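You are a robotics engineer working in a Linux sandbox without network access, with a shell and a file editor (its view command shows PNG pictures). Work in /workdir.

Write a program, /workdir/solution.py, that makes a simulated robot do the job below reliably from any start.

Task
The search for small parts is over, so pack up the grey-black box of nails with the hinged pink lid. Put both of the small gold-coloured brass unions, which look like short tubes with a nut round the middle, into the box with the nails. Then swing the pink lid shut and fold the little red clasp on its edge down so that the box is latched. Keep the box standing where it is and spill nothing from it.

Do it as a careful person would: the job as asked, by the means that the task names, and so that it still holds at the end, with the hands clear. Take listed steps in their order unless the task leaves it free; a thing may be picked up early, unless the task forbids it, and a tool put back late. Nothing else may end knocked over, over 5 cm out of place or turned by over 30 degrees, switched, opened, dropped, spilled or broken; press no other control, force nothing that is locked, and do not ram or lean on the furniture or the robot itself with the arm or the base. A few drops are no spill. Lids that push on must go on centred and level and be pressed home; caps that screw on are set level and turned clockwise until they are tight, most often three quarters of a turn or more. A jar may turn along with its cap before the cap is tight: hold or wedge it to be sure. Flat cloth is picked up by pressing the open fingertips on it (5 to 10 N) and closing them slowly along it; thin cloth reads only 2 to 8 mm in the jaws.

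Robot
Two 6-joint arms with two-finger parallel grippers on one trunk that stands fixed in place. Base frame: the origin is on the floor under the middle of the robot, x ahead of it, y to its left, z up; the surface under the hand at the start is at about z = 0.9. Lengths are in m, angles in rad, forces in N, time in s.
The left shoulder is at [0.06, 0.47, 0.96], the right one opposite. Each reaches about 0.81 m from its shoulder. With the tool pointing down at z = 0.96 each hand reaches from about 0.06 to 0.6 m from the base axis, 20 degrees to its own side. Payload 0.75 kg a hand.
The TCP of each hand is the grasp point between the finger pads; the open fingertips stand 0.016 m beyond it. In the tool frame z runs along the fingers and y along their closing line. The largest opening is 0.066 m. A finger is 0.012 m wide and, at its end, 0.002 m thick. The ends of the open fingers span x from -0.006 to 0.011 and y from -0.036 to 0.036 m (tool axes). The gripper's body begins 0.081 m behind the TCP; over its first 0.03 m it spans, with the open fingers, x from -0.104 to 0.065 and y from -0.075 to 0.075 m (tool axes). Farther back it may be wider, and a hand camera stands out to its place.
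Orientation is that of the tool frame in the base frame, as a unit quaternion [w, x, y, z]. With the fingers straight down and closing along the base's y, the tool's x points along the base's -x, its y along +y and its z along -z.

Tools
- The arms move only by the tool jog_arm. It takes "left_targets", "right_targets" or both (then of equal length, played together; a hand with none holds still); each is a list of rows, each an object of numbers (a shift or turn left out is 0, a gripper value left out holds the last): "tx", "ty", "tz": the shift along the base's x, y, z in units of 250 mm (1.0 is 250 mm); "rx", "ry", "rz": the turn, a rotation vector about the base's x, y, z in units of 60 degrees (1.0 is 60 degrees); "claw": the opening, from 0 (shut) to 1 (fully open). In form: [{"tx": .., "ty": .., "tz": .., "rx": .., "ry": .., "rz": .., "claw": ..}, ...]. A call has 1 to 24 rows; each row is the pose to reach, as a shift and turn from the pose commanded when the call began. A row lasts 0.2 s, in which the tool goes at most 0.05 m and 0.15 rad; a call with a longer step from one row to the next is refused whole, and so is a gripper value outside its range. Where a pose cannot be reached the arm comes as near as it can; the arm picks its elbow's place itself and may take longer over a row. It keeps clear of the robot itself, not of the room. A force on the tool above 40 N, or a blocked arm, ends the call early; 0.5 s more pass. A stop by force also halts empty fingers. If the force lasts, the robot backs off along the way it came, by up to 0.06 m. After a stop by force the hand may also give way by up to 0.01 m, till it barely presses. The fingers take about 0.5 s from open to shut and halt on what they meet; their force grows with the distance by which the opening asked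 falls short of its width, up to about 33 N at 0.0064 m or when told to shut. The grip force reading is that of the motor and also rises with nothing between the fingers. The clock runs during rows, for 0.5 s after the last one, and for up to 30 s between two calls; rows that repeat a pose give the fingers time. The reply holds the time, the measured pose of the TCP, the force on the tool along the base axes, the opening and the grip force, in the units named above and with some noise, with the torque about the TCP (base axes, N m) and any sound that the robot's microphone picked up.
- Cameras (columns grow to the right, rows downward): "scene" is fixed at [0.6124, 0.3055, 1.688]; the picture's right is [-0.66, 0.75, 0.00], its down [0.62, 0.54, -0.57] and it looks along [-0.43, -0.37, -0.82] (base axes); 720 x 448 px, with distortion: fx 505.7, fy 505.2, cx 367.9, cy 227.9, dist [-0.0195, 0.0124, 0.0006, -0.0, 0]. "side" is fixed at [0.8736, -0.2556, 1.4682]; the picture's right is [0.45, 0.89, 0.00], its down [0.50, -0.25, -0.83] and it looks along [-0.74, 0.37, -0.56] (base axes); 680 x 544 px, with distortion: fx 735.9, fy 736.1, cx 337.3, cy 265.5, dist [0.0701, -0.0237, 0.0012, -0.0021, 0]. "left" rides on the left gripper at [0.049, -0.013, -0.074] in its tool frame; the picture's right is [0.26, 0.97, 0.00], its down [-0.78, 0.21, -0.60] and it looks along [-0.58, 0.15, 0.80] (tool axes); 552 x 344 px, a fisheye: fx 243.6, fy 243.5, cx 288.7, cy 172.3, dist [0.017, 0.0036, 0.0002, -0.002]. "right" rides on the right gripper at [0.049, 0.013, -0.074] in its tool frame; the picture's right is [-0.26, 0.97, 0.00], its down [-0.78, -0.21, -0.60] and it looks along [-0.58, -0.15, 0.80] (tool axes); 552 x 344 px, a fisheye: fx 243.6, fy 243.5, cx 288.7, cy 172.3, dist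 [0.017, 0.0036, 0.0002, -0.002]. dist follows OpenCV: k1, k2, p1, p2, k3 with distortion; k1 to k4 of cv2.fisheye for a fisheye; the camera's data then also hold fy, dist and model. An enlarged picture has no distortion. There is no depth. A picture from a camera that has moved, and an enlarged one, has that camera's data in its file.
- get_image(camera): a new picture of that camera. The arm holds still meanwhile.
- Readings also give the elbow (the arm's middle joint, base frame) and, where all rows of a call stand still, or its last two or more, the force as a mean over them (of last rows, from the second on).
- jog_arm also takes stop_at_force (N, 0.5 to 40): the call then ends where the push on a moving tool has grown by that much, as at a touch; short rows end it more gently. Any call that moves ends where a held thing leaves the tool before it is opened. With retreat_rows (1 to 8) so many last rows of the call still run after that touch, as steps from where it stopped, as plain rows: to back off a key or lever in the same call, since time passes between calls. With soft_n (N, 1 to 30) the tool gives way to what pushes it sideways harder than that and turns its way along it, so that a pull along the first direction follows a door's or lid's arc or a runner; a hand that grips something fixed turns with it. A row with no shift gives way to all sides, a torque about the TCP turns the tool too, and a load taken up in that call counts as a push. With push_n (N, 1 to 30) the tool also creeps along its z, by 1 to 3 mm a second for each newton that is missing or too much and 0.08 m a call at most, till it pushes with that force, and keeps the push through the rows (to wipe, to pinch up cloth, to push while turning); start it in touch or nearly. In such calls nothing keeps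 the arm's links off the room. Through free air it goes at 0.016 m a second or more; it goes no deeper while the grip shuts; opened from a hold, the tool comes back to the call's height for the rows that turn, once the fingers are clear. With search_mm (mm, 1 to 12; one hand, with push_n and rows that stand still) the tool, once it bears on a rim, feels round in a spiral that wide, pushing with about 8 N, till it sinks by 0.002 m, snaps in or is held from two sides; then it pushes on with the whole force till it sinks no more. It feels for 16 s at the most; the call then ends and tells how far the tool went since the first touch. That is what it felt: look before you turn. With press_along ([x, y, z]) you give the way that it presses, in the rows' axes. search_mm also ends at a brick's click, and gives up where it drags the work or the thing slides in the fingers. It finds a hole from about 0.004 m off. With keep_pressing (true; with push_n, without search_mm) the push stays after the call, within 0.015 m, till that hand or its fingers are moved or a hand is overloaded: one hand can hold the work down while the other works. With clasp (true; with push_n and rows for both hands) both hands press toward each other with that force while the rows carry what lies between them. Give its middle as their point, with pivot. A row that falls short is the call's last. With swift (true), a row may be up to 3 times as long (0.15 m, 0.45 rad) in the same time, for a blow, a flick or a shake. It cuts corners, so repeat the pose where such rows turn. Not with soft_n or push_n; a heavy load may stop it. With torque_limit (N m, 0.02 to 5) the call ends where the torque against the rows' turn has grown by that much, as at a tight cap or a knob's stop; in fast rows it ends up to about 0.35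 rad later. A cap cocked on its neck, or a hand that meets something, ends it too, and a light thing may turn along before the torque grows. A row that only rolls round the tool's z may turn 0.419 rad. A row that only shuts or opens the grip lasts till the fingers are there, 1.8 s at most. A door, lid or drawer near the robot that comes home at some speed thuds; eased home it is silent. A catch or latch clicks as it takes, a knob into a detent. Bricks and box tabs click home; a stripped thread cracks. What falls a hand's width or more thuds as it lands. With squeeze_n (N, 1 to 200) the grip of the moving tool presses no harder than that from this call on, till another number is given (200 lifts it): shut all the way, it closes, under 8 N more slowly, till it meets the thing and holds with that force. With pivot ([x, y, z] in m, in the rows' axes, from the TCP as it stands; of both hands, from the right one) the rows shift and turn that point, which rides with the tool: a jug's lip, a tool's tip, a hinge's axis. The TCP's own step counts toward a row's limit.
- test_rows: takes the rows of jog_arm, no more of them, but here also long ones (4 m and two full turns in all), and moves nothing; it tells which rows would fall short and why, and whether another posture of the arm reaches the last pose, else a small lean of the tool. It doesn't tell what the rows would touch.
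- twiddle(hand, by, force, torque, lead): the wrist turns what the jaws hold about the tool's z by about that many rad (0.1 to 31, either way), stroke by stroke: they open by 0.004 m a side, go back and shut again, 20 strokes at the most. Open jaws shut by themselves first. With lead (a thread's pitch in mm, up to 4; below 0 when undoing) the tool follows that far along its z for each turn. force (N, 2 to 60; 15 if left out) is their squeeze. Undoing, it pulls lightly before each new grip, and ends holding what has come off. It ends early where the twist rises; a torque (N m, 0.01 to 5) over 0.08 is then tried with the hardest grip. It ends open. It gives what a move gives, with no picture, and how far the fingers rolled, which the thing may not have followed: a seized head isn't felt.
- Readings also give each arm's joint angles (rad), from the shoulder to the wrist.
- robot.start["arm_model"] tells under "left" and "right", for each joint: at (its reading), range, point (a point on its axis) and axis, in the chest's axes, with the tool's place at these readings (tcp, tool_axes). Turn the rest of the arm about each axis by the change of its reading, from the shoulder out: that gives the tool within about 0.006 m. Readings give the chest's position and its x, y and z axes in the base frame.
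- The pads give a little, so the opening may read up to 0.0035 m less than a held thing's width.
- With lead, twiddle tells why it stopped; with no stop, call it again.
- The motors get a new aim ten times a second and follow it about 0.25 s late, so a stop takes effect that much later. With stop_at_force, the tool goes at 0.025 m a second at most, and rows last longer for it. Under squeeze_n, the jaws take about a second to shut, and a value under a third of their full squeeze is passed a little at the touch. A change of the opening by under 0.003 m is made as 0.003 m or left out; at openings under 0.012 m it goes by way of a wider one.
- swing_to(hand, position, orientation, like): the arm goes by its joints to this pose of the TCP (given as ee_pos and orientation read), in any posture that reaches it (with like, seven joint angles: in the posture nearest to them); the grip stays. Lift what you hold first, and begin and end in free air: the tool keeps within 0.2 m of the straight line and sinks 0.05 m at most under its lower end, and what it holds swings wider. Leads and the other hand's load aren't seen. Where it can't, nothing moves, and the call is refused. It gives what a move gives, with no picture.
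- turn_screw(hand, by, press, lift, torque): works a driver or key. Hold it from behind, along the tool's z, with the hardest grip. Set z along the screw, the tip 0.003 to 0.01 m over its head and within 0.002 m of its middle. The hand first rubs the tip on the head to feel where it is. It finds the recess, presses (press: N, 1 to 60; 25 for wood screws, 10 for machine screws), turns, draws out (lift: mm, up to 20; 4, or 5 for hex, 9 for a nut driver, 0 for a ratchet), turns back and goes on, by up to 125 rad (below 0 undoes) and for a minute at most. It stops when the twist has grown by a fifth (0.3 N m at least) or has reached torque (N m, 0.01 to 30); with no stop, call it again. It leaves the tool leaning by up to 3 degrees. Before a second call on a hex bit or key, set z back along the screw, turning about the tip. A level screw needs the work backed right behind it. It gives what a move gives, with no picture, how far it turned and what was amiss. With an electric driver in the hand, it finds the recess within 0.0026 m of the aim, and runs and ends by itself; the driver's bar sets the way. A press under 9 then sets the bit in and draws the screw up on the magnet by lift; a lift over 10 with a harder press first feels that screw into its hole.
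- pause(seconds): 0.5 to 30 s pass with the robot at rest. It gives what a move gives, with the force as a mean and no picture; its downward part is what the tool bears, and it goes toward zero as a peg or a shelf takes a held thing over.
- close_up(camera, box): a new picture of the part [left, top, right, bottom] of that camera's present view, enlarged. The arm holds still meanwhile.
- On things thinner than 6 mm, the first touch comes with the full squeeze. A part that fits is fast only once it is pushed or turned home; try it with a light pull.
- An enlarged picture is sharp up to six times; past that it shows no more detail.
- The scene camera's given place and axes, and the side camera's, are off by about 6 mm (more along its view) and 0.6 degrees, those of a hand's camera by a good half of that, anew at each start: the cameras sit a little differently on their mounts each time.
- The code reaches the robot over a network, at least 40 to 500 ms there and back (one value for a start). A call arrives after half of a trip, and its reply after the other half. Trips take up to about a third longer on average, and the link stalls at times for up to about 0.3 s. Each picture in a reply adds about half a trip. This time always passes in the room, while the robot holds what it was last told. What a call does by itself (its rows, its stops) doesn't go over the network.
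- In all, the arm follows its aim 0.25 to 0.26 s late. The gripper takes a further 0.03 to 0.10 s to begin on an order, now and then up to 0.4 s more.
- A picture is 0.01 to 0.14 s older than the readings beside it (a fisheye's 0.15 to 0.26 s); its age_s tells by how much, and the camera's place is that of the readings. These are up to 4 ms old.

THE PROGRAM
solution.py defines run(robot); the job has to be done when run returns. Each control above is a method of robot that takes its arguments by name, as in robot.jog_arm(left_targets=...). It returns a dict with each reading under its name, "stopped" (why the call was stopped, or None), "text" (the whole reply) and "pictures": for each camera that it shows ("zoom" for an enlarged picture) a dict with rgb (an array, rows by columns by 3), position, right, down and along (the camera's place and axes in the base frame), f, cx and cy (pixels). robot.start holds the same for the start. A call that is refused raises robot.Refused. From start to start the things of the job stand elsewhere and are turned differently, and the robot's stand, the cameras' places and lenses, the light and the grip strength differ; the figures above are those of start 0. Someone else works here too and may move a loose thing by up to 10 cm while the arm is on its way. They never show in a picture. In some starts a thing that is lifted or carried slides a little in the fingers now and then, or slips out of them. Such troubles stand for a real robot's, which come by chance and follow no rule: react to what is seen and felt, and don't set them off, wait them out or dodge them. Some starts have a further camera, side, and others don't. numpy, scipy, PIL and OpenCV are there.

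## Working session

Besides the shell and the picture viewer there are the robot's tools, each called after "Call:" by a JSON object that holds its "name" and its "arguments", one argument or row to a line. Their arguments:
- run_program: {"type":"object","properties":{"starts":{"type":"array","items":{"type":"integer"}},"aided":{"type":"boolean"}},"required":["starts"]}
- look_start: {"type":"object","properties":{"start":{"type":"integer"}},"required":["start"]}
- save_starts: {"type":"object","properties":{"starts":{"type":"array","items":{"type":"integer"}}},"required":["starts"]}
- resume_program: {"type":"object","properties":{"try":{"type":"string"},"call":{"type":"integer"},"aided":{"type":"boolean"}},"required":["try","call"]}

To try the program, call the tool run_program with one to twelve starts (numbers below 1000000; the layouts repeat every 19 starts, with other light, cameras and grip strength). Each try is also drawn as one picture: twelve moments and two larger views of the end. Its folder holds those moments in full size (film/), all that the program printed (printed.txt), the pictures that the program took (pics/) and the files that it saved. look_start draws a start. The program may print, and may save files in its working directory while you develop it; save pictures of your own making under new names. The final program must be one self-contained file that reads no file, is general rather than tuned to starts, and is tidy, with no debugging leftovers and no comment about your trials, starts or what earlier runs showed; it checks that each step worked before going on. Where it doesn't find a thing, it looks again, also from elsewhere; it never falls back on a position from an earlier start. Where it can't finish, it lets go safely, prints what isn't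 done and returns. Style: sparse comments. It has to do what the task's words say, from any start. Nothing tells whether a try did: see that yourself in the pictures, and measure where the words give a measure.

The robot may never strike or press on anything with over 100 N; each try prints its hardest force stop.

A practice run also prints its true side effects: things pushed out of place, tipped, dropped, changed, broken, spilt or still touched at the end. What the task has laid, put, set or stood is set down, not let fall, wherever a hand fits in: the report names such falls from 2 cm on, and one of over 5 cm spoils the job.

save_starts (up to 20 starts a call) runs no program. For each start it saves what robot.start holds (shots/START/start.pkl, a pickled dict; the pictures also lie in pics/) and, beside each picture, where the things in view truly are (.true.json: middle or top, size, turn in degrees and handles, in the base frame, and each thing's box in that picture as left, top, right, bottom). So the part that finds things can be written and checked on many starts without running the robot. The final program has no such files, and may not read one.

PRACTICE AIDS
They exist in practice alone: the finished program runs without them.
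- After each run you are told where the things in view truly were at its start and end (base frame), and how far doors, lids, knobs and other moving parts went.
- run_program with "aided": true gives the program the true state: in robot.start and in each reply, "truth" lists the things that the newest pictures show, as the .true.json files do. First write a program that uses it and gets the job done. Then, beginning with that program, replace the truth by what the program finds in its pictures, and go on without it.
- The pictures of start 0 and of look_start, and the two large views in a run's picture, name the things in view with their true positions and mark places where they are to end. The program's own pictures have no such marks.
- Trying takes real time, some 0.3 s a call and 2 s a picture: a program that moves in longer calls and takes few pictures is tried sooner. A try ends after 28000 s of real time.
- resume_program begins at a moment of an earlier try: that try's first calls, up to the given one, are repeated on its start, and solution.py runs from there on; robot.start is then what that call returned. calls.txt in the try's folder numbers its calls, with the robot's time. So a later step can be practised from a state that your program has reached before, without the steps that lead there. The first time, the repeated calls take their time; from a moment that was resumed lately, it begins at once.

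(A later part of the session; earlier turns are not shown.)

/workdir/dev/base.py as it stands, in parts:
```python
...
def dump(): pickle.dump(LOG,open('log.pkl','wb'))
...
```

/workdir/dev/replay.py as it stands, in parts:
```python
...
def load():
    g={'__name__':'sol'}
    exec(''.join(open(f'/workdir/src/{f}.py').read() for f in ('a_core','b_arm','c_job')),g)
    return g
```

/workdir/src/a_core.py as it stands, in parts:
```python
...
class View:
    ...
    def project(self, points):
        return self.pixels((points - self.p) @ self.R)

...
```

Call:
{"name": "run_program", "arguments": {
  "starts": [105,106,108,109,110,111,112,113],
  "aided": false
}}

```text
start 105: the program ran to its end; ended at 257 s after 119 calls; force stops 0; side effects: nail tipped; picture: runs/044_start105/film.png
truly, at the start (base frame, m): brass union middle [0.556, 0.176, 0.906], turned 77.0 degrees; nail box middle [0.408, -0.08, 0.917], turned -90.0 degrees; brass union middle [0.463, -0.251, 0.906], turned 51.0 degrees; nail box lid middle [0.504, -0.08, 0.935], turned to 166.0 degrees (shut 0.0, open 166.0); nail box clasp middle [0.557, -0.08, 0.953], turned to 60.0 degrees (shut 0.0, open 60.0); rusty nail middle [0.382, -0.143, 0.906], turned -87.0 degrees; rusty nail middle [0.393, -0.146, 0.91], turned -120.0 degrees; rusty nail middle [0.387, -0.129, 0.91], turned -128.0 degrees; rusty nail middle [0.391, -0.144, 0.906], turned 91.0 degrees; rusty nail middle [0.407, -0.145, 0.913], turned 116.0 degrees; rusty nail middle [0.405, -0.136, 0.909], turned 67.0 degrees; rusty nail middle [0.414, -0.142, 0.913], turned -69.0 degrees; rusty nail middle [0.397, -0.136, 0.906], turned -82.0 degrees; rusty nail middle [0.401, -0.141, 0.906], turned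 -84.0 degrees; rusty nail middle [0.411, -0.141, 0.91], turned -104.0 degrees; rusty nail middle [0.425, -0.145, 0.912], turned 96.0 degrees
truly, at the end (base frame, m): nail box middle [0.412, -0.082, 0.917], turned -91.0 degrees; nail box lid middle [0.413, -0.082, 0.946], turned to -0.0 degrees (shut 0.0, open 166.0); nail box clasp middle [0.366, -0.081, 0.933], turned to -0.0 degrees (shut 0.0, open 60.0); vice jaw middle [0.284, -0.7, 0.97], slid to 0.0 (shut 0.0, open 0.08); vice screw bar middle [0.21, -0.7, 0.946], turned to 0.0 degrees (shut 0.0, open 200.0); counting scale tare button middle [0.634, -0.255, 0.919], slid to -0.0 (shut 0.0, open 0.002)
truly, parts that move: nail box lid turns from 0 (shut) to 166 (open) degrees: 166 at the start, -0 to 166 on the way, -0 at the end; nail box clasp turns from 0 (shut) to 60 (open) degrees: 60 at the start, -0 to 60 on the way, -0 at the end; vice jaw slides from 0 (shut) to 80 (open) mm: 0 at the start, 0 to 0 on the way, 0 at the end; vice screw bar turns from 0 (shut) to 200 (open) degrees: 0 at the start, 0 to 0 on the way, 0 at the end; counting scale tare button slides from 0 (shut) to 2 (open) mm: -0 at the start, -0 to -0 on the way, -0 at the end
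[43] let_go r w0.013 at [-25.2 -74.3  19. ] tilt 0  -> 
[46] count_inside [array([-24.8, -72.3,  18. ])]
[68] let_go l w0.013 at [-19.1 -50.7  19. ] tilt 39  -> 
[71] count_inside [array([-18.5, -54.8,  18. ]), array([-27.8, -70.9,  18. ])]
   >> 82 ['heard: thud']
   LOOK FAILED l False [(61, 68, 0.1), (95, 130, 0.9)] box [404.  -79.3 900.1] 0.8
   LOOK FAILED l False [(51, 68, 0.1), (111, 147, 2.3)] box [404.  -79.3 900.1] 0.8
   >> 111 ['heard: click']
[118] clasp_angle 6
Both unions are in the box, and the box is shut and latched.

start 106: the program ran to its end; ended at 220 s after 108 calls; force stops 0; side effects: none; picture: runs/044_start106/film.png
truly, at the start (base frame, m): brass union middle [0.414, 0.192, 0.906], turned 29.0 degrees; nail box middle [0.359, -0.03, 0.917], turned -90.0 degrees; brass union middle [0.285, -0.256, 0.906], turned -83.0 degrees; nail box lid middle [0.454, -0.03, 0.935], turned to 166.0 degrees (shut 0.0, open 166.0); nail box clasp middle [0.507, -0.03, 0.953], turned to 60.0 degrees (shut 0.0, open 60.0); rusty nail middle [0.337, -0.079, 0.91], turned -128.0 degrees; rusty nail middle [0.332, -0.093, 0.906], turned -87.0 degrees; rusty nail middle [0.343, -0.096, 0.91], turned -120.0 degrees; rusty nail middle [0.357, -0.095, 0.913], turned 116.0 degrees; rusty nail middle [0.341, -0.094, 0.906], turned 91.0 degrees; rusty nail middle [0.355, -0.086, 0.909], turned 67.0 degrees; rusty nail middle [0.364, -0.092, 0.913], turned -69.0 degrees; rusty nail middle [0.347, -0.086, 0.906], turned -82.0 degrees; rusty nail middle [0.352, -0.09, 0.906], turned -84.0 degrees; rusty nail middle [0.361, -0.091, 0.91], turned -104.0 degrees; rusty nail middle [0.342, -0.033, 0.913], turned 101.0 degrees
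truly, at the end (base frame, m): nail box middle [0.363, -0.031, 0.917], turned -91.0 degrees; brass union middle [0.346, -0.081, 0.92], turned -82.0 degrees; nail box lid middle [0.364, -0.031, 0.946], turned to -0.0 degrees (shut 0.0, open 166.0); nail box clasp middle [0.316, -0.03, 0.933], turned to -0.0 degrees (shut 0.0, open 60.0); vice jaw middle [0.234, -0.65, 0.97], slid to 0.0 (shut 0.0, open 0.08); vice screw bar middle [0.16, -0.65, 0.946], turned to 0.0 degrees (shut 0.0, open 200.0); counting scale tare button middle [0.584, -0.205, 0.919], slid to -0.0 (shut 0.0, open 0.002); steel parts dish middle [0.65, -0.37, 0.921], turned -90.0 degrees; rusty nail middle [0.346, 0.034, 0.914], turned -66.0 degrees; rusty nail middle [0.334, 0.032, 0.906], turned -89.0 degrees; rusty nail middle [0.367, 0.033, 0.916], turned 44.0 degrees; rusty nail middle [0.344, 0.03, 0.909], turned -125.0 degrees; rusty nail middle [0.35, 0.025, 0.917], turned -129.0 degrees; rusty nail middle [0.359, 0.029, 0.913], turned 118.0 degrees; rusty nail middle [0.364, 0.028, 0.909], turned -108.0 degrees; rusty nail middle [0.355, 0.029, 0.91], turned 65.0 degrees
truly, parts that move: nail box lid turns from 0 (shut) to 166 (open) degrees: 166 at the start, -0 to 166 on the way, -0 at the end; nail box clasp turns from 0 (shut) to 60 (open) degrees: 60 at the start, -0 to 60 on the way, -0 at the end; vice jaw slides from 0 (shut) to 80 (open) mm: 0 at the start, 0 to 0 on the way, 0 at the end; vice screw bar turns from 0 (shut) to 200 (open) degrees: 0 at the start, 0 to 0 on the way, 0 at the end; counting scale tare button slides from 0 (shut) to 2 (open) mm: -0 at the start, -0 to -0 on the way, -0 at the end
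[43] let_go l w0.013 at [-25.1 -78.9  23.5] tilt 30  -> 
[46] count_inside [array([-25.4, -73.2,  18. ])]
[67] let_go r w0.013 at [-15.8 -50.8  19.2] tilt 0  -> 
[70] count_inside [array([-15.6, -48.9,  18. ]), array([-25.5, -79.3,  18. ])]
   >> 82 ['heard: thud']
   >> 100 ['heard: click']
[107] clasp_angle 1
Both unions are in the box, and the box is shut and latched.

start 108: the program ran to its end; ended at 238 s after 109 calls; force stops 0; side effects: none; picture: runs/044_start108/film.png
truly, at the start (base frame, m): brass union middle [0.43, 0.174, 0.906], turned 4.0 degrees; nail box middle [0.359, -0.03, 0.917], turned -90.0 degrees; brass union middle [0.335, -0.252, 0.906], turned -120.0 degrees; nail box lid middle [0.454, -0.03, 0.935], turned to 166.0 degrees (shut 0.0, open 166.0); nail box clasp middle [0.507, -0.03, 0.953], turned to 60.0 degrees (shut 0.0, open 60.0); rusty nail middle [0.357, -0.095, 0.913], turned 116.0 degrees; rusty nail middle [0.343, -0.096, 0.91], turned -120.0 degrees; rusty nail middle [0.339, 0.034, 0.914], turned -65.0 degrees; rusty nail middle [0.364, -0.092, 0.913], turned -69.0 degrees; rusty nail middle [0.343, 0.025, 0.917], turned -128.0 degrees; rusty nail middle [0.341, -0.094, 0.906], turned 91.0 degrees; rusty nail middle [0.332, -0.093, 0.906], turned -87.0 degrees; rusty nail middle [0.337, -0.079, 0.91], turned -128.0 degrees; rusty nail middle [0.375, -0.095, 0.912], turned 96.0 degrees; rusty nail middle [0.355, -0.086, 0.909], turned 67.0 degrees; rusty nail middle [0.361, -0.091, 0.91], turned -104.0 degrees
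truly, at the end (base frame, m): brass union middle [0.341, -0.104, 0.916], turned -15.0 degrees; nail box middle [0.364, -0.03, 0.917], turned -91.0 degrees; brass union middle [0.338, -0.079, 0.915], turned -168.0 degrees; nail box lid middle [0.365, -0.03, 0.946], turned to -0.0 degrees (shut 0.0, open 166.0); nail box clasp middle [0.318, -0.029, 0.933], turned to -0.0 degrees (shut 0.0, open 60.0); vice jaw middle [0.234, -0.65, 0.97], slid to 0.0 (shut 0.0, open 0.08); vice screw bar middle [0.16, -0.65, 0.946], turned to 0.0 degrees (shut 0.0, open 200.0); rusty nail middle [0.358, -0.103, 0.912], turned 116.0 degrees; rusty nail middle [0.343, -0.096, 0.909], turned -130.0 degrees; rusty nail middle [0.378, -0.096, 0.912], turned 96.0 degrees; rusty nail middle [0.365, -0.093, 0.906], turned 93.0 degrees; rusty nail middle [0.367, -0.092, 0.912], turned -67.0 degrees; rusty nail middle [0.36, -0.089, 0.909], turned 75.0 degrees; rusty nail middle [0.364, -0.091, 0.909], turned -105.0 degrees; rusty nail middle [0.355, -0.091, 0.906], turned -85.0 degrees; rusty nail middle [0.39, -0.099, 0.911], turned -122.0 degrees
truly, parts that move: nail box lid turns from 0 (shut) to 166 (open) degrees: 166 at the start, -0 to 166 on the way, -0 at the end; nail box clasp turns from 0 (shut) to 60 (open) degrees: 60 at the start, -0 to 60 on the way, -0 at the end; vice jaw slides from 0 (shut) to 80 (open) mm: 0 at the start, 0 to 0 on the way, 0 at the end; vice screw bar turns from 0 (shut) to 200 (open) degrees: 0 at the start, 0 to 0 on the way, 0 at the end
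[39] let_go l w0.0126 at [-20.6 -78.4  24.8] tilt 36  -> 
[42] count_inside [array([-24.2, -70.4,  18. ])]
[64] let_go r w0.013 at [-25.5 -46.4  20.5] tilt 0  -> 
[67] count_inside [array([-26.1, -71.3,  18. ]), array([-28.2, -48. ,  18. ])]
   >> 79 ['heard: thud']
   >> 101 ['heard: click']
[108] clasp_angle 6
Both unions are in the box, and the box is shut and latched.

start 109: the program ran to its end; ended at 190 s after 99 calls; force stops 0; side effects: none; picture: runs/044_start109/film.png
truly, at the start (base frame, m): brass union middle [0.444, 0.167, 0.906], turned 166.0 degrees; nail box middle [0.359, -0.03, 0.917], turned -90.0 degrees; brass union middle [0.283, -0.197, 0.906], turned -155.0 degrees; nail box lid middle [0.454, -0.03, 0.935], turned to 166.0 degrees (shut 0.0, open 166.0); nail box clasp middle [0.507, -0.03, 0.953], turned to 60.0 degrees (shut 0.0, open 60.0); rusty nail middle [0.343, 0.025, 0.917], turned -128.0 degrees; rusty nail middle [0.339, 0.034, 0.914], turned -65.0 degrees; rusty nail middle [0.359, 0.033, 0.916], turned 45.0 degrees; rusty nail middle [0.338, 0.03, 0.909], turned -124.0 degrees; rusty nail middle [0.328, 0.032, 0.906], turned -88.0 degrees; rusty nail middle [0.352, 0.03, 0.913], turned 120.0 degrees; rusty nail middle [0.349, 0.029, 0.91], turned 67.0 degrees; rusty nail middle [0.339, 0.03, 0.906], turned 93.0 degrees; rusty nail middle [0.366, 0.027, 0.913], turned -77.0 degrees; rusty nail middle [0.348, 0.027, 0.906], turned -85.0 degrees; rusty nail middle [0.358, 0.029, 0.909], turned -106.0 degrees
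truly, at the end (base frame, m): brass union middle [0.336, -0.068, 0.913], turned 167.0 degrees; nail box middle [0.362, -0.032, 0.917], turned -91.0 degrees; brass union middle [0.335, -0.105, 0.914], turned -159.0 degrees; nail box lid middle [0.363, -0.032, 0.946], turned to -0.0 degrees (shut 0.0, open 166.0); nail box clasp middle [0.316, -0.031, 0.933], turned to -0.0 degrees (shut 0.0, open 60.0); vice jaw middle [0.235, -0.65, 0.97], slid to 0.0 (shut 0.0, open 0.08); vice screw bar middle [0.16, -0.65, 0.946], turned to 0.0 degrees (shut 0.0, open 200.0); rusty nail middle [0.358, -0.098, 0.912], turned 117.0 degrees; rusty nail middle [0.349, -0.099, 0.91], turned -112.0 degrees; rusty nail middle [0.344, -0.095, 0.906], turned 91.0 degrees; rusty nail middle [0.336, -0.096, 0.906], turned -86.0 degrees; rusty nail middle [0.377, -0.098, 0.912], turned 96.0 degrees; rusty nail middle [0.366, -0.094, 0.912], turned -68.0 degrees; rusty nail middle [0.364, -0.094, 0.906], turned 93.0 degrees; rusty nail middle [0.388, -0.1, 0.912], turned -120.0 degrees; rusty nail middle [0.364, -0.093, 0.909], turned -106.0 degrees
truly, parts that move: nail box lid turns from 0 (shut) to 166 (open) degrees: 166 at the start, -0 to 166 on the way, -0 at the end; nail box clasp turns from 0 (shut) to 60 (open) degrees: 60 at the start, -0 to 60 on the way, -0 at the end; vice jaw slides from 0 (shut) to 80 (open) mm: 0 at the start, 0 to 0 on the way, 0 at the end; vice screw bar turns from 0 (shut) to 200 (open) degrees: 0 at the start, 0 to 0 on the way, 0 at the end
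[35] let_go r w0.0129 at [-24.3 -72.7  19.6] tilt 0  -> 
[38] count_inside [array([-26. , -71.8,  18. ])]
[57] let_go l w0.0129 at [-24.2 -45.7  23.7] tilt 25  -> 
[60] count_inside [array([-26. , -29.6,  18. ]), array([-27.5, -67. ,  18. ])]
   >> 71 ['heard: thud']
   >> 91 ['heard: click']
[98] clasp_angle 5
Both unions are in the box, and the box is shut and latched.

start 110: the program ran to its end; ended at 253 s after 118 calls; force stops 0; side effects: none; picture: runs/044_start110/film.png
truly, at the start (base frame, m): brass union middle [0.487, 0.133, 0.906], turned -164.0 degrees; nail box middle [0.359, -0.03, 0.917], turned -90.0 degrees; brass union middle [0.506, -0.137, 0.906], turned 111.0 degrees; nail box lid middle [0.454, -0.03, 0.935], turned to 166.0 degrees (shut 0.0, open 166.0); nail box clasp middle [0.507, -0.03, 0.953], turned to 60.0 degrees (shut 0.0, open 60.0); rusty nail middle [0.332, -0.093, 0.906], turned -87.0 degrees; rusty nail middle [0.343, -0.096, 0.91], turned -120.0 degrees; rusty nail middle [0.337, -0.079, 0.91], turned -128.0 degrees; rusty nail middle [0.339, 0.034, 0.914], turned -65.0 degrees; rusty nail middle [0.341, -0.094, 0.906], turned 91.0 degrees; rusty nail middle [0.357, -0.095, 0.913], turned 116.0 degrees; rusty nail middle [0.343, 0.025, 0.917], turned -128.0 degrees; rusty nail middle [0.355, -0.086, 0.909], turned 67.0 degrees; rusty nail middle [0.364, -0.092, 0.913], turned -69.0 degrees; rusty nail middle [0.359, 0.033, 0.916], turned 45.0 degrees; rusty nail middle [0.347, -0.086, 0.906], turned -82.0 degrees
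truly, at the end (base frame, m): brass union middle [0.339, -0.076, 0.914], turned 172.0 degrees; nail box middle [0.366, -0.03, 0.917], turned -91.0 degrees; brass union middle [0.339, -0.104, 0.914], turned -179.0 degrees; nail box lid middle [0.367, -0.031, 0.946], turned to -0.0 degrees (shut 0.0, open 166.0); nail box clasp middle [0.319, -0.029, 0.933], turned to -0.0 degrees (shut 0.0, open 60.0); vice jaw middle [0.234, -0.65, 0.97], slid to 0.0 (shut 0.0, open 0.08); vice screw bar middle [0.16, -0.65, 0.946], turned to 0.0 degrees (shut 0.0, open 200.0); rusty nail middle [0.365, -0.1, 0.912], turned 110.0 degrees; rusty nail middle [0.353, -0.097, 0.91], turned -110.0 degrees; rusty nail middle [0.349, -0.094, 0.906], turned 91.0 degrees; rusty nail middle [0.38, -0.096, 0.912], turned 96.0 degrees; rusty nail middle [0.345, -0.093, 0.906], turned -87.0 degrees; rusty nail middle [0.37, -0.094, 0.912], turned -71.0 degrees; rusty nail middle [0.391, -0.099, 0.912], turned -122.0 degrees; rusty nail middle [0.366, -0.091, 0.909], turned -108.0 degrees; rusty nail middle [0.362, -0.087, 0.909], turned 69.0 degrees
truly, parts that move: nail box lid turns from 0 (shut) to 166 (open) degrees: 166 at the start, -0 to 166 on the way, -0 at the end; nail box clasp turns from 0 (shut) to 60 (open) degrees: 60 at the start, -0 to 60 on the way, -0 at the end; vice jaw slides from 0 (shut) to 80 (open) mm: 0 at the start, 0 to 0 on the way, 0 at the end; vice screw bar turns from 0 (shut) to 200 (open) degrees: 0 at the start, 0 to 0 on the way, 0 at the end; counting scale tare button slides from 0 (shut) to 2 (open) mm: -0 at the start, -0 to -0 on the way, -0 at the end
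[39] let_go r w0.0128 at [-26.1 -72.5  19.8] tilt 0  -> 
[43] count_inside [array([-22.5, -74.5,  18. ])]
[66] let_go l w0.0128 at [-24.1 -50.1  23.5] tilt 30  -> 
[69] count_inside [array([-26.3, -45. ,  18. ]), array([-26.5, -66.6,  18. ])]
   >> 81 ['heard: thud']
   LOOK FAILED r False [(65, 68, 0.3), (110, 147, 1.3)] box [352.5 -32.9 901.1] -1.1
   >> 110 ['heard: click']
[117] clasp_angle 0
Both unions are in the box, and the box is shut and latched.

start 111: the program ran to its end; ended at 236 s after 107 calls; force stops 0; side effects: nail tipped; picture: runs/044_start111/film.png
truly, at the start (base frame, m): brass union middle [0.445, 0.083, 0.906], turned -166.0 degrees; nail box middle [0.409, -0.08, 0.917], turned -90.0 degrees; brass union middle [0.453, -0.233, 0.906], turned -126.0 degrees; nail box lid middle [0.504, -0.08, 0.935], turned to 166.0 degrees (shut 0.0, open 166.0); nail box clasp middle [0.557, -0.08, 0.953], turned to 60.0 degrees (shut 0.0, open 60.0); rusty nail middle [0.382, -0.143, 0.906], turned -87.0 degrees; rusty nail middle [0.389, -0.016, 0.914], turned -65.0 degrees; rusty nail middle [0.393, -0.146, 0.91], turned -120.0 degrees; rusty nail middle [0.393, -0.025, 0.917], turned -128.0 degrees; rusty nail middle [0.391, -0.144, 0.906], turned 91.0 degrees; rusty nail middle [0.387, -0.129, 0.91], turned -128.0 degrees; rusty nail middle [0.378, -0.018, 0.906], turned -88.0 degrees; rusty nail middle [0.407, -0.145, 0.913], turned 116.0 degrees; rusty nail middle [0.388, -0.02, 0.909], turned -124.0 degrees; rusty nail middle [0.409, -0.017, 0.916], turned 45.0 degrees; rusty nail middle [0.405, -0.136, 0.909], turned 67.0 degrees
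truly, at the end (base frame, m): brass union middle [0.395, -0.13, 0.917], turned 171.0 degrees; nail box middle [0.414, -0.082, 0.917], turned -91.0 degrees; brass union middle [0.387, -0.156, 0.914], turned -157.0 degrees; nail box lid middle [0.415, -0.082, 0.946], turned to -0.0 degrees (shut 0.0, open 166.0); nail box clasp middle [0.368, -0.081, 0.933], turned to -0.0 degrees (shut 0.0, open 60.0); vice jaw middle [0.285, -0.7, 0.97], slid to 0.0 (shut 0.0, open 0.08); rusty nail middle [0.414, -0.156, 0.912], turned 133.0 degrees; vice screw bar middle [0.21, -0.7, 0.946], turned to 0.0 degrees (shut 0.0, open 200.0); rusty nail middle [0.401, -0.15, 0.91], turned -114.0 degrees; rusty nail middle [0.396, -0.145, 0.906], turned 91.0 degrees; rusty nail middle [0.387, -0.144, 0.906], turned -86.0 degrees; rusty nail middle [0.412, -0.14, 0.909], turned 72.0 degrees; rusty nail middle [0.43, -0.148, 0.912], turned 100.0 degrees; rusty nail middle [0.419, -0.144, 0.912], turned -70.0 degrees; rusty nail middle [0.416, -0.144, 0.906], turned 93.0 degrees; rusty nail middle [0.406, -0.142, 0.906], turned -85.0 degrees
truly, parts that move: nail box lid turns from 0 (shut) to 166 (open) degrees: 166 at the start, -0 to 166 on the way, -0 at the end; nail box clasp turns from 0 (shut) to 60 (open) degrees: 60 at the start, -0 to 60 on the way, -0 at the end; vice jaw slides from 0 (shut) to 80 (open) mm: 0 at the start, 0 to 0 on the way, 0 at the end; vice screw bar turns from 0 (shut) to 200 (open) degrees: 0 at the start, 0 to 0 on the way, 0 at the end
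[35] let_go r w0.0129 at [-24.9 -74.2  20.6] tilt 0  -> 
[38] count_inside [array([-22.9, -72.9,  18. ])]
[61] let_go l w0.0129 at [-19.6 -45.3  26.6] tilt 40  -> 
[64] count_inside [array([-19.2, -47.2,  18. ]), array([-26.7, -68.4,  18. ])]
   >> 76 ['heard: thud']
   >> 99 ['heard: click']
[106] clasp_angle -1
Both unions are in the box, and the box is shut and latched.

start 112: the program ran to its end; ended at 217 s after 105 calls; force stops 0; side effects: none; picture: runs/044_start112/film.png
truly, at the start (base frame, m): brass union middle [0.276, 0.191, 0.906], turned 67.0 degrees; nail box middle [0.359, -0.03, 0.917], turned -90.0 degrees; brass union middle [0.381, -0.269, 0.906], turned -112.0 degrees; nail box lid middle [0.454, -0.03, 0.935], turned to 166.0 degrees (shut 0.0, open 166.0); nail box clasp middle [0.507, -0.03, 0.953], turned to 60.0 degrees (shut 0.0, open 60.0); rusty nail middle [0.339, 0.034, 0.914], turned -65.0 degrees; rusty nail middle [0.343, 0.025, 0.917], turned -128.0 degrees; rusty nail middle [0.332, -0.093, 0.906], turned -87.0 degrees; rusty nail middle [0.343, -0.096, 0.91], turned -120.0 degrees; rusty nail middle [0.337, -0.079, 0.91], turned -128.0 degrees; rusty nail middle [0.359, 0.033, 0.916], turned 45.0 degrees; rusty nail middle [0.328, 0.032, 0.906], turned -88.0 degrees; rusty nail middle [0.338, 0.03, 0.909], turned -124.0 degrees; rusty nail middle [0.341, -0.094, 0.906], turned 91.0 degrees; rusty nail middle [0.357, -0.095, 0.913], turned 116.0 degrees; rusty nail middle [0.352, 0.029, 0.913], turned 120.0 degrees
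truly, at the end (base frame, m): brass union middle [0.336, -0.066, 0.913], turned 158.0 degrees; nail box middle [0.363, -0.032, 0.917], turned -91.0 degrees; brass union middle [0.335, -0.104, 0.914], turned -163.0 degrees; nail box lid middle [0.364, -0.032, 0.946], turned to -0.0 degrees (shut 0.0, open 166.0); nail box clasp middle [0.316, -0.03, 0.933], turned to -0.0 degrees (shut 0.0, open 60.0); vice jaw middle [0.234, -0.65, 0.97], slid to 0.0 (shut 0.0, open 0.08); vice screw bar middle [0.16, -0.65, 0.946], turned to 0.0 degrees (shut 0.0, open 200.0); rusty nail middle [0.358, -0.098, 0.912], turned 117.0 degrees; rusty nail middle [0.348, -0.098, 0.91], turned -115.0 degrees; rusty nail middle [0.344, -0.095, 0.906], turned 90.0 degrees; rusty nail middle [0.337, -0.096, 0.906], turned -86.0 degrees; rusty nail middle [0.377, -0.097, 0.912], turned 96.0 degrees; rusty nail middle [0.366, -0.094, 0.912], turned -68.0 degrees; rusty nail middle [0.388, -0.1, 0.912], turned -122.0 degrees; rusty nail middle [0.358, -0.088, 0.909], turned 70.0 degrees; rusty nail middle [0.363, -0.093, 0.909], turned -106.0 degrees
truly, parts that move: nail box lid turns from 0 (shut) to 166 (open) degrees: 166 at the start, -0 to 166 on the way, -0 at the end; nail box clasp turns from 0 (shut) to 60 (open) degrees: 60 at the start, -0 to 60 on the way, -0 at the end; vice jaw slides from 0 (shut) to 80 (open) mm: 0 at the start, 0 to 0 on the way, 0 at the end; vice screw bar turns from 0 (shut) to 200 (open) degrees: 0 at the start, 0 to 0 on the way, 0 at the end
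[38] let_go r w0.013 at [-24.9 -72.7  20.9] tilt 0  -> 
[41] count_inside [array([-24.1, -72.7,  18. ])]
[63] let_go l w0.013 at [-22.5 -44.2  24.7] tilt 25  -> 
[66] count_inside [array([-25.5, -32.6,  18. ]), array([-27.1, -66.7,  18. ])]
   >> 77 ['heard: thud']
   >> 97 ['heard: click']
[104] clasp_angle 4
Both unions are in the box, and the box is shut and latched.

start 113: the program ran to its end; ended at 209 s after 110 calls; force stops 0; side effects: none; picture: runs/044_start113/film.png
truly, at the start (base frame, m): brass union middle [0.543, 0.136, 0.906], turned 24.0 degrees; nail box middle [0.409, -0.08, 0.917], turned -90.0 degrees; brass union middle [0.441, -0.314, 0.906], turned -34.0 degrees; nail box lid middle [0.504, -0.08, 0.935], turned to 166.0 degrees (shut 0.0, open 166.0); nail box clasp middle [0.557, -0.08, 0.953], turned to 60.0 degrees (shut 0.0, open 60.0); rusty nail middle [0.382, -0.143, 0.906], turned -87.0 degrees; rusty nail middle [0.393, -0.146, 0.91], turned -120.0 degrees; rusty nail middle [0.387, -0.129, 0.91], turned -128.0 degrees; rusty nail middle [0.391, -0.144, 0.906], turned 91.0 degrees; rusty nail middle [0.407, -0.145, 0.913], turned 116.0 degrees; rusty nail middle [0.405, -0.136, 0.909], turned 67.0 degrees; rusty nail middle [0.397, -0.136, 0.906], turned -82.0 degrees; rusty nail middle [0.414, -0.142, 0.913], turned -69.0 degrees; rusty nail middle [0.402, -0.14, 0.906], turned -84.0 degrees; rusty nail middle [0.411, -0.141, 0.91], turned -104.0 degrees; rusty nail middle [0.425, -0.145, 0.912], turned 96.0 degrees
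truly, at the end (base frame, m): brass union middle [0.398, -0.137, 0.918], turned -25.0 degrees; nail box middle [0.416, -0.081, 0.917], turned -92.0 degrees; brass union middle [0.388, -0.155, 0.915], turned -1.0 degrees; nail box lid middle [0.417, -0.081, 0.946], turned to -0.0 degrees (shut 0.0, open 166.0); nail box clasp middle [0.37, -0.08, 0.933], turned to -0.0 degrees (shut 0.0, open 60.0); vice jaw middle [0.285, -0.7, 0.97], slid to 0.0 (shut 0.0, open 0.08); rusty nail middle [0.409, -0.155, 0.912], turned 143.0 degrees; rusty nail middle [0.397, -0.147, 0.909], turned -107.0 degrees; rusty nail middle [0.398, -0.144, 0.906], turned 91.0 degrees; rusty nail middle [0.388, -0.143, 0.906], turned -88.0 degrees; vice screw bar middle [0.21, -0.7, 0.946], turned to 0.0 degrees (shut 0.0, open 200.0); rusty nail middle [0.429, -0.147, 0.912], turned 96.0 degrees; rusty nail middle [0.419, -0.143, 0.912], turned -69.0 degrees; rusty nail middle [0.407, -0.141, 0.906], turned -86.0 degrees; rusty nail middle [0.416, -0.142, 0.909], turned -107.0 degrees; rusty nail middle [0.412, -0.136, 0.909], turned 68.0 degrees
truly, parts that move: nail box lid turns from 0 (shut) to 166 (open) degrees: 166 at the start, -0 to 166 on the way, -0 at the end; nail box clasp turns from 0 (shut) to 60 (open) degrees: 60 at the start, -0 to 60 on the way, -0 at the end; vice jaw slides from 0 (shut) to 80 (open) mm: 0 at the start, 0 to 0 on the way, 0 at the end; vice screw bar turns from 0 (shut) to 200 (open) degrees: 0 at the start, 0 to 0 on the way, 0 at the end
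[36] let_go r w0.0115 at [-24.9 -74.4  21.1] tilt 0  -> 
[39] count_inside [array([-25.5, -74.8,  18. ])]
[68] let_go l w0.0129 at [-20.3 -50.7  26.2] tilt 40  -> 
[71] count_inside [array([-17.8, -54.9,  18. ]), array([-25.9, -72.2,  18. ])]
   >> 82 ['heard: thud']
   >> 102 ['heard: click']
[109] clasp_angle 5
Both unions are in the box, and the box is shut and latched.
```

```bash
cd /workdir && cat dev/nails2.py; python3 - <<'EOF'
import pickle,collections,numpy as np
T=pickle.load(open('runs/018_start1/things.pkl','rb'))
print(collections.Counter(n for n,c in T))
for (n,c),t in sorted(T.items(),key=lambda kv:kv[0][1][1]):
    if 'box' in n or 'union' in n: continue
    p=(np.array(c)-[0.359,-0.03,0.9])*1e3
    if p[1]<-5: print(n,p.round().astype(int).tolist(),t['yaw'],t['tilt'],t.get('size'))
print(list(T.values())[5])
EOF
grep -l "nail tipped" runs/*/*.txt | head -30; ls runs/044_start111
```

```text
import pickle,sys,numpy as np
def tracks(run):
    L=pickle.load(open(f'runs/{run}/log.pkl','rb')); tr=[]
    for i,l in enumerate(L):
        T=l[2].get('truth')
        if not T: continue
        b=[t for t in T if t['name']=='nail box']
        if not b: continue
        b=b[0]; a=np.radians(b['yaw']+90); R=np.array([[np.cos(a),-np.sin(a),0],[np.sin(a),np.cos(a),0],[0,0,1]]); used=set()
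        for t in T:
            if t['name']!='rusty nail': continue
            p=(np.array(t['centre'])-[*b['centre'][:2],0.9])@R; yaw=t['yaw']-b['yaw']-90
            d=lambda k:np.linalg.norm(tr[k][-1][1]-p)+4e-4*abs((tr[k][-1][2]-yaw+180)%360-180)+1*(tr[k][0][4]!=t['size'][0])+1*(k in used)
            k=min(range(len(tr)),key=d,default=None)
            if k is None or d(k)>0.012: tr.append([]); k=len(tr)-1
            used.add(k); tr[k].append((i,p,yaw,t['tilt'],t['size'][0]))
    return tr
for run in sys.argv[1:]:
    print(run)
    for t in tracks(run):
        if abs(t[0][3]-t[-1][3])>15 or 30<t[-1][3] and t[0][0]>3:
            f=lambda e:f"@{e[0]} {(e[1]*1e3).round().astype(int).tolist()} y{e[2]:.0f} t{e[3]}"
            print('  ',f(t[0]),'->',f(t[-1]))
Counter({'rusty nail': 28, 'brass union': 2, 'nail box': 1, 'nail box lid': 1, 'nail box clasp': 1, 'blue plastic disc': 1})
rusty nail [24, -66, 13] -130.0 81 [0.05, 0.006, 0.006]
rusty nail [-16, -66, 10] -120.0 46 [0.045, 0.006, 0.006]
rusty nail [-2, -65, 13] 116.0 4 [0.045, 0.006, 0.006]
rusty nail [16, -65, 12] 96.0 5 [0.045, 0.006, 0.006]
rusty nail [5, -62, 13] -69.0 177 [0.045, 0.006, 0.006]
rusty nail [2, -61, 10] -104.0 32 [0.05, 0.006, 0.006]
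rusty nail [24, -61, 10] -117.0 8 [0.045, 0.006, 0.006]
rusty nail [19, -60, 9] 61.0 1 [0.045, 0.006, 0.006]
rusty nail [-4, -56, 9] 67.0 66 [0.05, 0.006, 0.006]
rusty nail [20, -53, 13] 68.0 118 [0.05, 0.006, 0.006]
rusty nail [-22, -49, 10] -128.0 88 [0.05, 0.006, 0.006]
rusty nail [-15, -5, 9] 77.0 8 [0.045, 0.006, 0.006]
{'name': 'rusty nail', 'centre': [0.364, -0.092, 0.913], 'size': [0.045, 0.006, 0.006], 'yaw': -69.0, 'tilt': 177, 'foot_top_z': [0.908, 0.917]}
calls.txt
film
film.png
log.pkl
pics
printed.txt
solution.py
state_latch_81.pkl
state_shut_lid_64.pkl
```

```bash
cd /workdir && sed -n '30,40p;58,66p' runs/044_start111/calls.txt | cut -c1-120; tail -3 runs/044_start111/calls.txt | cut -c1-120; python3 dev/nails2.py 032_start{0,1,2,3,6,7,8,9} 033_start{1,11,13,14,15,16,3,4} 034_start{10,12,17,18}
```

```text
30 62.2 s jog_arm
31 66.0 s jog_arm
32 66.3 s get_image
33 69.2 s jog_arm
34 70.7 s jog_arm
35 72.5 s jog_arm
36 75.9 s jog_arm
37 77.2 s jog_arm
38 77.5 s get_image
39 81.9 s jog_arm
40 82.3 s get_image
58 117.6 s get_image
59 120.4 s jog_arm
60 123.2 s jog_arm
61 125.1 s jog_arm
62 129.1 s jog_arm
63 130.3 s jog_arm
64 130.7 s get_image
65 134.2 s jog_arm
66 135.5 s jog_arm
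105 230.5 s jog_arm
106 230.8 s get_image
107 235.5 s jog_arm
032_start0
   @1 [2, -61, 10] y-104 t32 -> @121 [1, -60, 9] y-107 t54
   @11 [-22, -49, 10] y-128 t88 -> @120 [-22, -44, 11] y-132 t83
   @11 [-4, -56, 9] y67 t66 -> @75 [-4, -56, 9] y69 t52
   @48 [0, 6, 16] y-119 t18 -> @120 [-2, 8, 14] y-111 t48
   @66 [21, -53, 13] y68 t117 -> @71 [27, -58, 11] y60 t169
   @66 [25, -61, 10] y-117 t9 -> @71 [22, -60, 9] y-110 t43
032_start1
   @1 [-2, -65, 13] y116 t4 -> @161 [-7, -67, 12] y111 t88
   @1 [2, -61, 10] y-104 t32 -> @161 [0, -60, 9] y-107 t51
   @1 [-4, -56, 9] y67 t66 -> @161 [-3, -56, 9] y72 t89
   @11 [-22, -49, 10] y-128 t88 -> @160 [-22, -47, 10] y-131 t88
   @22 [20, -53, 13] y68 t118 -> @66 [20, -53, 13] y68 t117
   @37 [-1, 6, 16] y-119 t18 -> @160 [-2, 9, 14] y-112 t54
   @67 [18, -54, 11] y95 t162 -> @115 [18, -54, 11] y95 t162
   @79 [30, -69, 9] y-106 t38 -> @115 [30, -69, 9] y-106 t38
032_start2
   @11 [-4, -56, 9] y67 t66 -> @69 [-4, -56, 9] y69 t52
   @43 [-1, 6, 16] y-119 t18 -> @113 [-2, 9, 14] y-114 t52
   @49 [20, -53, 13] y68 t117 -> @66 [23, -54, 13] y73 t155
032_start3
   @1 [-2, -65, 13] y116 t4 -> @117 [-2, -72, 12] y132 t46
   @1 [5, -62, 13] y-69 t177 -> @117 [6, -63, 12] y-61 t135
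   @1 [24, -66, 13] y-130 t81 -> @69 [29, -66, 11] y-114 t103
   @1 [2, -61, 10] y-104 t32 -> @117 [0, -61, 9] y-106 t54
   @11 [-4, -56, 9] y67 t66 -> @117 [-5, -56, 9] y71 t44
   @64 [20, -53, 13] y68 t118 -> @67 [20, -53, 13] y68 t118
   @64 [23, -56, 6] y87 t2 -> @69 [21, -52, 12] y86 t47
   @70 [-1, 6, 16] y-119 t18 -> @116 [-2, 9, 14] y-113 t50
032_start6
   @0 [-4, -56, 9] y67 t66 -> @146 [-3, -55, 9] y70 t46
   @1 [24, -66, 13] y-130 t81 -> @146 [28, -68, 11] y-118 t107
   @1 [2, -61, 10] y-104 t32 -> @146 [3, -60, 9] y-105 t55
   @49 [20, -53, 13] y68 t117 -> @100 [23, -53, 13] y71 t107
   @62 [-1, 6, 16] y-119 t18 -> @145 [-2, 9, 14] y-112 t77
032_start7
   @0 [5, -62, 13] y-69 t177 -> @148 [5, -61, 12] y-67 t71
   @1 [2, -61, 10] y-104 t32 -> @148 [2, -60, 9] y-105 t56
   @11 [-22, -49, 10] y-128 t88 -> @147 [-19, -47, 10] y-140 t90
   @11 [-4, -56, 9] y67 t66 -> @148 [-4, -55, 9] y69 t52
   @38 [0, 6, 16] y-119 t18 -> @147 [-2, 9, 14] y-114 t55
   @44 [25, -61, 10] y-117 t9 -> @107 [24, -60, 9] y-111 t44
   @44 [21, -53, 13] y68 t117 -> @63 [21, -53, 13] y68 t117
   @64 [30, -58, 11] y63 t73 -> @107 [30, -58, 11] y63 t73
   @82 [39, -72, 6] y-92 t90 -> @107 [39, -72, 6] y-92 t90
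   @130 [2, -4, 9] y76 t2 -> @143 [3, -3, 9] y76 t18
032_start8
   @0 [-3, -56, 9] y67 t66 -> @109 [-7, -62, 10] y70 t42
   @11 [0, 6, 16] y-119 t18 -> @108 [-3, 9, 14] y-113 t53
   @11 [21, -53, 13] y68 t118 -> @61 [22, -57, 13] y85 t75
   @35 [-7, -71, 12] y126 t132 -> @109 [-9, -71, 12] y126 t132
   @43 [25, -61, 10] y-117 t9 -> @61 [24, -61, 10] y-113 t27
   @60 [30, -68, 11] y-112 t110 -> @61 [30, -68, 11] y-112 t110
032_start9
   @1 [-16, -66, 10] y-120 t46 -> @163 [-18, -63, 9] y-127 t2
   @1 [16, -65, 12] y96 t6 -> @163 [18, -67, 12] y97 t35
   @1 [2, -61, 10] y-104 t32 -> @163 [1, -61, 9] y-106 t56
   @11 [-22, -49, 10] y-128 t88 -> @162 [-21, -48, 10] y-128 t88
   @11 [-4, -56, 9] y67 t66 -> @163 [-4, -55, 9] y70 t46
   @39 [-1, 6, 16] y-119 t18 -> @162 [-2, 9, 14] y-113 t53
   @67 [20, -53, 13] y68 t118 -> @117 [21, -52, 12] y84 t159
   @87 [38, -68, 6] y-92 t155 -> @123 [38, -68, 6] y-92 t155
033_start1
   @1 [-16, -66, 10] y-120 t46 -> @197 [-15, -67, 10] y-111 t26
   @1 [24, -66, 13] y-130 t81 -> @197 [27, -68, 12] y-120 t108
   @1 [2, -61, 10] y-104 t32 -> @197 [2, -61, 9] y-104 t10
   @1 [-4, -56, 9] y67 t66 -> @197 [-3, -56, 9] y72 t89
   @11 [-22, -49, 10] y-128 t88 -> @196 [-21, -49, 10] y-132 t88
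   @20 [20, -53, 13] y68 t118 -> @119 [21, -53, 13] y68 t117
   @44 [0, 6, 16] y-119 t18 -> @196 [-3, 8, 14] y-111 t50
033_start11
   @1 [24, -66, 13] y-130 t81 -> @118 [27, -68, 12] y-120 t110
   @1 [2, -61, 10] y-104 t32 -> @118 [4, -60, 9] y-97 t3
   @11 [-22, -49, 10] y-128 t88 -> @117 [-21, -44, 11] y-136 t40
   @69 [0, 6, 15] y-118 t19 -> @117 [-2, 9, 14] y-114 t56
033_start13
   @1 [24, -66, 13] y-130 t81 -> @113 [27, -68, 12] y-120 t109
   @11 [-22, -49, 10] y-128 t88 -> @112 [-15, -51, 10] y-135 t117
   @11 [-4, -56, 9] y67 t66 -> @112 [-3, -56, 9] y67 t6
033_start14
   @1 [-16, -66, 10] y-120 t46 -> @113 [-15, -64, 9] y-117 t5
   @1 [2, -61, 10] y-104 t32 -> @113 [1, -61, 9] y-105 t52
   @1 [-4, -56, 9] y67 t66 -> @113 [-4, -56, 9] y71 t44
   @4 [-1, 6, 16] y-119 t18 -> @112 [-3, 9, 14] y-112 t78
   @57 [21, -53, 13] y68 t117 -> @63 [21, -53, 12] y71 t123
   @85 [-14, -5, 9] y77 t9 -> @112 [-14, -4, 6] y85 t45
033_start15
   @1 [24, -66, 13] y-130 t81 -> @118 [27, -68, 12] y-121 t109
   @1 [2, -61, 10] y-104 t32 -> @118 [2, -61, 9] y-103 t50
   @11 [-22, -49, 10] y-128 t88 -> @117 [-19, -49, 10] y-126 t43
   @11 [-4, -56, 9] y67 t66 -> @118 [-2, -56, 9] y77 t46
   @20 [20, -53, 13] y68 t118 -> @35 [20, -53, 13] y68 t118
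   @66 [-1, 6, 16] y-119 t18 -> @117 [-2, 8, 14] y-113 t51
033_start16
   @11 [-1, 6, 16] y-119 t18 -> @105 [-2, 9, 14] y-113 t53
   @45 [24, -66, 13] y-130 t81 -> @55 [24, -66, 13] y-130 t81
   @45 [20, -53, 13] y68 t117 -> @55 [20, -53, 13] y68 t117
033_start3
   @0 [-16, -66, 10] y-120 t46 -> @112 [-14, -65, 10] y-117 t66
   @1 [24, -66, 13] y-130 t81 -> @112 [27, -68, 12] y-120 t108
   @1 [2, -61, 10] y-104 t32 -> @112 [2, -61, 9] y-104 t56
   @11 [-4, -56, 9] y67 t66 -> @65 [-2, -56, 9] y69 t58
   @57 [21, -53, 13] y68 t118 -> @62 [21, -53, 13] y69 t117
   @84 [-3, 8, 15] y-117 t73 -> @111 [-3, 9, 14] y-112 t77
   @84 [2, -3, 9] y77 t2 -> @111 [3, -4, 9] y77 t18
033_start4
   @0 [-1, -65, 13] y116 t4 -> @113 [1, -74, 12] y113 t34
   @0 [-3, -56, 9] y67 t66 -> @71 [-2, -55, 9] y71 t48
   @0 [3, -61, 10] y-104 t32 -> @71 [3, -61, 9] y-105 t55
   @20 [25, -66, 13] y-130 t81 -> @29 [25, -66, 13] y-130 t81
   @21 [21, -53, 13] y68 t118 -> @23 [21, -53, 13] y68 t118
   @32 [0, 6, 16] y-119 t18 -> @112 [-3, 10, 14] y-111 t124
034_start10
   @0 [-21, -49, 10] y-128 t88 -> @109 [-22, -46, 10] y-127 t48
   @0 [-3, -56, 9] y67 t66 -> @110 [-3, -59, 9] y74 t50
   @0 [3, -61, 10] y-104 t32 -> @110 [2, -60, 9] y-106 t55
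   @11 [0, 6, 16] y-119 t18 -> @109 [-4, 11, 15] y-114 t164
   @20 [25, -66, 13] y-130 t81 -> @30 [25, -66, 13] y-130 t81
   @20 [21, -53, 13] y68 t118 -> @30 [21, -53, 13] y68 t118
034_start12
   @0 [-22, -49, 10] y-128 t88 -> @107 [-22, -47, 10] y-127 t47
   @0 [-4, -56, 9] y67 t66 -> @108 [-1, -55, 9] y73 t50
   @1 [24, -66, 13] y-130 t81 -> @108 [27, -68, 12] y-121 t109
   @20 [20, -53, 13] y68 t118 -> @30 [20, -53, 13] y68 t118
   @36 [-1, 6, 16] y-119 t18 -> @107 [0, 12, 14] y-105 t163
034_start17
   @1 [24, -66, 13] y-130 t81 -> @108 [27, -68, 12] y-121 t109
   @1 [2, -61, 10] y-104 t32 -> @70 [2, -61, 9] y-104 t57
   @10 [-4, -56, 9] y67 t66 -> @108 [-4, -59, 9] y73 t53
   @11 [-22, -49, 10] y-128 t88 -> @107 [-20, -49, 10] y-129 t88
   @63 [21, -53, 13] y68 t117 -> @67 [21, -53, 13] y68 t117
034_start18
   @0 [-4, -56, 9] y67 t66 -> @157 [-4, -56, 9] y71 t45
   @10 [2, -61, 10] y-104 t32 -> @157 [0, -61, 9] y-106 t54
   @11 [-1, 6, 16] y-119 t18 -> @156 [-3, 8, 14] y-113 t53
   @20 [24, -66, 13] y-130 t81 -> @119 [24, -66, 13] y-130 t81
   @20 [20, -53, 13] y68 t118 -> @105 [20, -53, 13] y68 t117
```

```bash
cd /workdir && cat > dev/dump.py <<'EOF'

import pickle as _pk
def run(robot):
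    out={}
    pics={c:robot.get_image(camera=c) for c in ('scene','side')}
    b=[t for r in pics.values() for t in r['truth'] if t['name']=='nail box'][0]
    for c,r in pics.items():
        v=View(r['pictures'][c])
        for yy in (-0.09,-0.075,-0.06,-0.045,-0.03,-0.005,0.02,0.05,0.08):
            for xx in (-0.033,-0.017,0.0,0.017,0.033):
                u=v.project(np.array([b['centre'][0]+xx,b['centre'][1]+yy,0.91])); h=4 if c=='scene' else 6
                try: q=robot.close_up(camera=c,box=[int(u[0]-h),int(u[1]-h),int(u[0]+h),int(u[1]+h)])
                except Exception as ex: continue
                for t in q['truth']: out[(t['name'],tuple(t['centre']),t.get('yaw'))]=t
    _pk.dump((b,list(out.values())),open('dump.pkl','wb')); print(len(out))
EOF
cat src/a_core.py dev/dump.py > solution.py
```

```text
(no output)
```

Call:
{"name": "resume_program", "arguments": {
  "try": "044_start111",
  "call": 64,
  "aided": true
}}

```text
start 111: the program ran to its end; ended at 179 s after 92 calls; force stops 0; side effects: nail tipped; picture: runs/045_start111/film.png
truly, at the start (base frame, m): brass union middle [0.445, 0.083, 0.906], turned -166.0 degrees; nail box middle [0.409, -0.08, 0.917], turned -90.0 degrees; brass union middle [0.453, -0.233, 0.906], turned -126.0 degrees; nail box lid middle [0.504, -0.08, 0.935], turned to 166.0 degrees (shut 0.0, open 166.0); nail box clasp middle [0.557, -0.08, 0.953], turned to 60.0 degrees (shut 0.0, open 60.0); rusty nail middle [0.382, -0.143, 0.906], turned -87.0 degrees; rusty nail middle [0.389, -0.016, 0.914], turned -65.0 degrees; rusty nail middle [0.393, -0.146, 0.91], turned -120.0 degrees; rusty nail middle [0.393, -0.025, 0.917], turned -128.0 degrees; rusty nail middle [0.391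, -0.144, 0.906], turned 91.0 degrees; rusty nail middle [0.387, -0.129, 0.91], turned -128.0 degrees; rusty nail middle [0.378, -0.018, 0.906], turned -88.0 degrees; rusty nail middle [0.407, -0.145, 0.913], turned 116.0 degrees; rusty nail middle [0.388, -0.02, 0.909], turned -124.0 degrees; rusty nail middle [0.409, -0.017, 0.916], turned 45.0 degrees; rusty nail middle [0.405, -0.136, 0.909], turned 67.0 degrees
truly, at the end (base frame, m): brass union middle [0.391, -0.129, 0.917], turned 172.0 degrees; nail box middle [0.408, -0.08, 0.917], turned -90.0 degrees; brass union middle [0.383, -0.155, 0.914], turned -157.0 degrees; nail box lid middle [0.504, -0.08, 0.935], turned to 166.0 degrees (shut 0.0, open 166.0); nail box clasp middle [0.557, -0.08, 0.953], turned to 60.0 degrees (shut 0.0, open 60.0); rusty nail middle [0.393, -0.025, 0.917], turned -128.0 degrees; rusty nail middle [0.389, -0.016, 0.914], turned -65.0 degrees; rusty nail middle [0.409, -0.017, 0.916], turned 45.0 degrees; rusty nail middle [0.388, -0.02, 0.909], turned -124.0 degrees; rusty nail middle [0.402, -0.02, 0.913], turned 120.0 degrees; rusty nail middle [0.378, -0.018, 0.906], turned -88.0 degrees; rusty nail middle [0.399, -0.021, 0.91], turned 67.0 degrees; rusty nail middle [0.389, -0.019, 0.906], turned 93.0 degrees; rusty nail middle [0.416, -0.023, 0.913], turned -77.0 degrees; rusty nail middle [0.398, -0.023, 0.906], turned -85.0 degrees; blue plastic disc middle [0.415, -0.064, 0.919], turned -84.0 degrees
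truly, parts that move: nail box lid turns from 0 (shut) to 166 (open) degrees: 166 at the start, 166 to 166 on the way, 166 at the end; nail box clasp turns from 0 (shut) to 60 (open) degrees: 60 at the start, 60 to 60 on the way, 60 at the end; vice jaw slides from 0 (shut) to 80 (open) mm: 0 at the start, 0 to 0 on the way, 0 at the end; vice screw bar turns from 0 (shut) to 200 (open) degrees: 0 at the start, 0 to 0 on the way, 0 at the end
17
```

```bash
cd /workdir && sed -i "s/h=4 if c=='scene' else 6/h=8/; s/except Exception as ex: continue/except Exception as ex: err=ex; continue/; s/    out={}/    out={}; err=None/; s/print(len(out))/print(len(out),err)/" dev/dump.py && sed -i "s/for c in ('scene','side')}/for c in ('scene','side','left')}/; s/h=8$/h=8/" dev/dump.py && cat src/a_core.py dev/dump.py > solution.py
```

```text
(no output)
```

Call:
{"name": "resume_program", "arguments": {
  "try": "044_start111",
  "call": 64,
  "aided": true
}}

```text
start 111: the program ran to its end; ended at 203 s after 138 calls; force stops 0; side effects: nail tipped; picture: runs/046_start111/film.png
truly, at the start (base frame, m): brass union middle [0.445, 0.083, 0.906], turned -166.0 degrees; nail box middle [0.409, -0.08, 0.917], turned -90.0 degrees; brass union middle [0.453, -0.233, 0.906], turned -126.0 degrees; nail box lid middle [0.504, -0.08, 0.935], turned to 166.0 degrees (shut 0.0, open 166.0); nail box clasp middle [0.557, -0.08, 0.953], turned to 60.0 degrees (shut 0.0, open 60.0); rusty nail middle [0.382, -0.143, 0.906], turned -87.0 degrees; rusty nail middle [0.389, -0.016, 0.914], turned -65.0 degrees; rusty nail middle [0.393, -0.146, 0.91], turned -120.0 degrees; rusty nail middle [0.393, -0.025, 0.917], turned -128.0 degrees; rusty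 nail middle [0.391, -0.144, 0.906], turned 91.0 degrees; rusty nail middle [0.387, -0.129, 0.91], turned -128.0 degrees; rusty nail middle [0.378, -0.018, 0.906], turned -88.0 degrees; rusty nail middle [0.407, -0.145, 0.913], turned 116.0 degrees; rusty nail middle [0.388, -0.02, 0.909], turned -124.0 degrees; rusty nail middle [0.409, -0.017, 0.916], turned 45.0 degrees; rusty nail middle [0.405, -0.136, 0.909], turned 67.0 degrees
truly, at the end (base frame, m): brass union middle [0.391, -0.129, 0.917], turned 172.0 degrees; nail box middle [0.408, -0.08, 0.917], turned -90.0 degrees; brass union middle [0.383, -0.155, 0.914], turned -157.0 degrees; nail box lid middle [0.504, -0.08, 0.935], turned to 166.0 degrees (shut 0.0, open 166.0); nail box clasp middle [0.557, -0.08, 0.953], turned to 60.0 degrees (shut 0.0, open 60.0); rusty nail middle [0.393, -0.025, 0.917], turned -128.0 degrees; rusty nail middle [0.389, -0.016, 0.914], turned -65.0 degrees; rusty nail middle [0.409, -0.017, 0.916], turned 45.0 degrees; rusty nail middle [0.388, -0.02, 0.909], turned -124.0 degrees; rusty nail middle [0.402, -0.02, 0.913], turned 120.0 degrees; rusty nail middle [0.378, -0.018, 0.906], turned -88.0 degrees; rusty nail middle [0.399, -0.021, 0.91], turned 67.0 degrees; rusty nail middle [0.389, -0.019, 0.906], turned 93.0 degrees; rusty nail middle [0.416, -0.023, 0.913], turned -77.0 degrees; blue plastic disc middle [0.415, -0.064, 0.919], turned -84.0 degrees; rusty nail middle [0.398, -0.023, 0.906], turned -85.0 degrees
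truly, parts that move: nail box lid turns from 0 (shut) to 166 (open) degrees: 166 at the start, 166 to 166 on the way, 166 at the end; nail box clasp turns from 0 (shut) to 60 (open) degrees: 60 at the start, 60 to 60 on the way, 60 at the end
17 None
```

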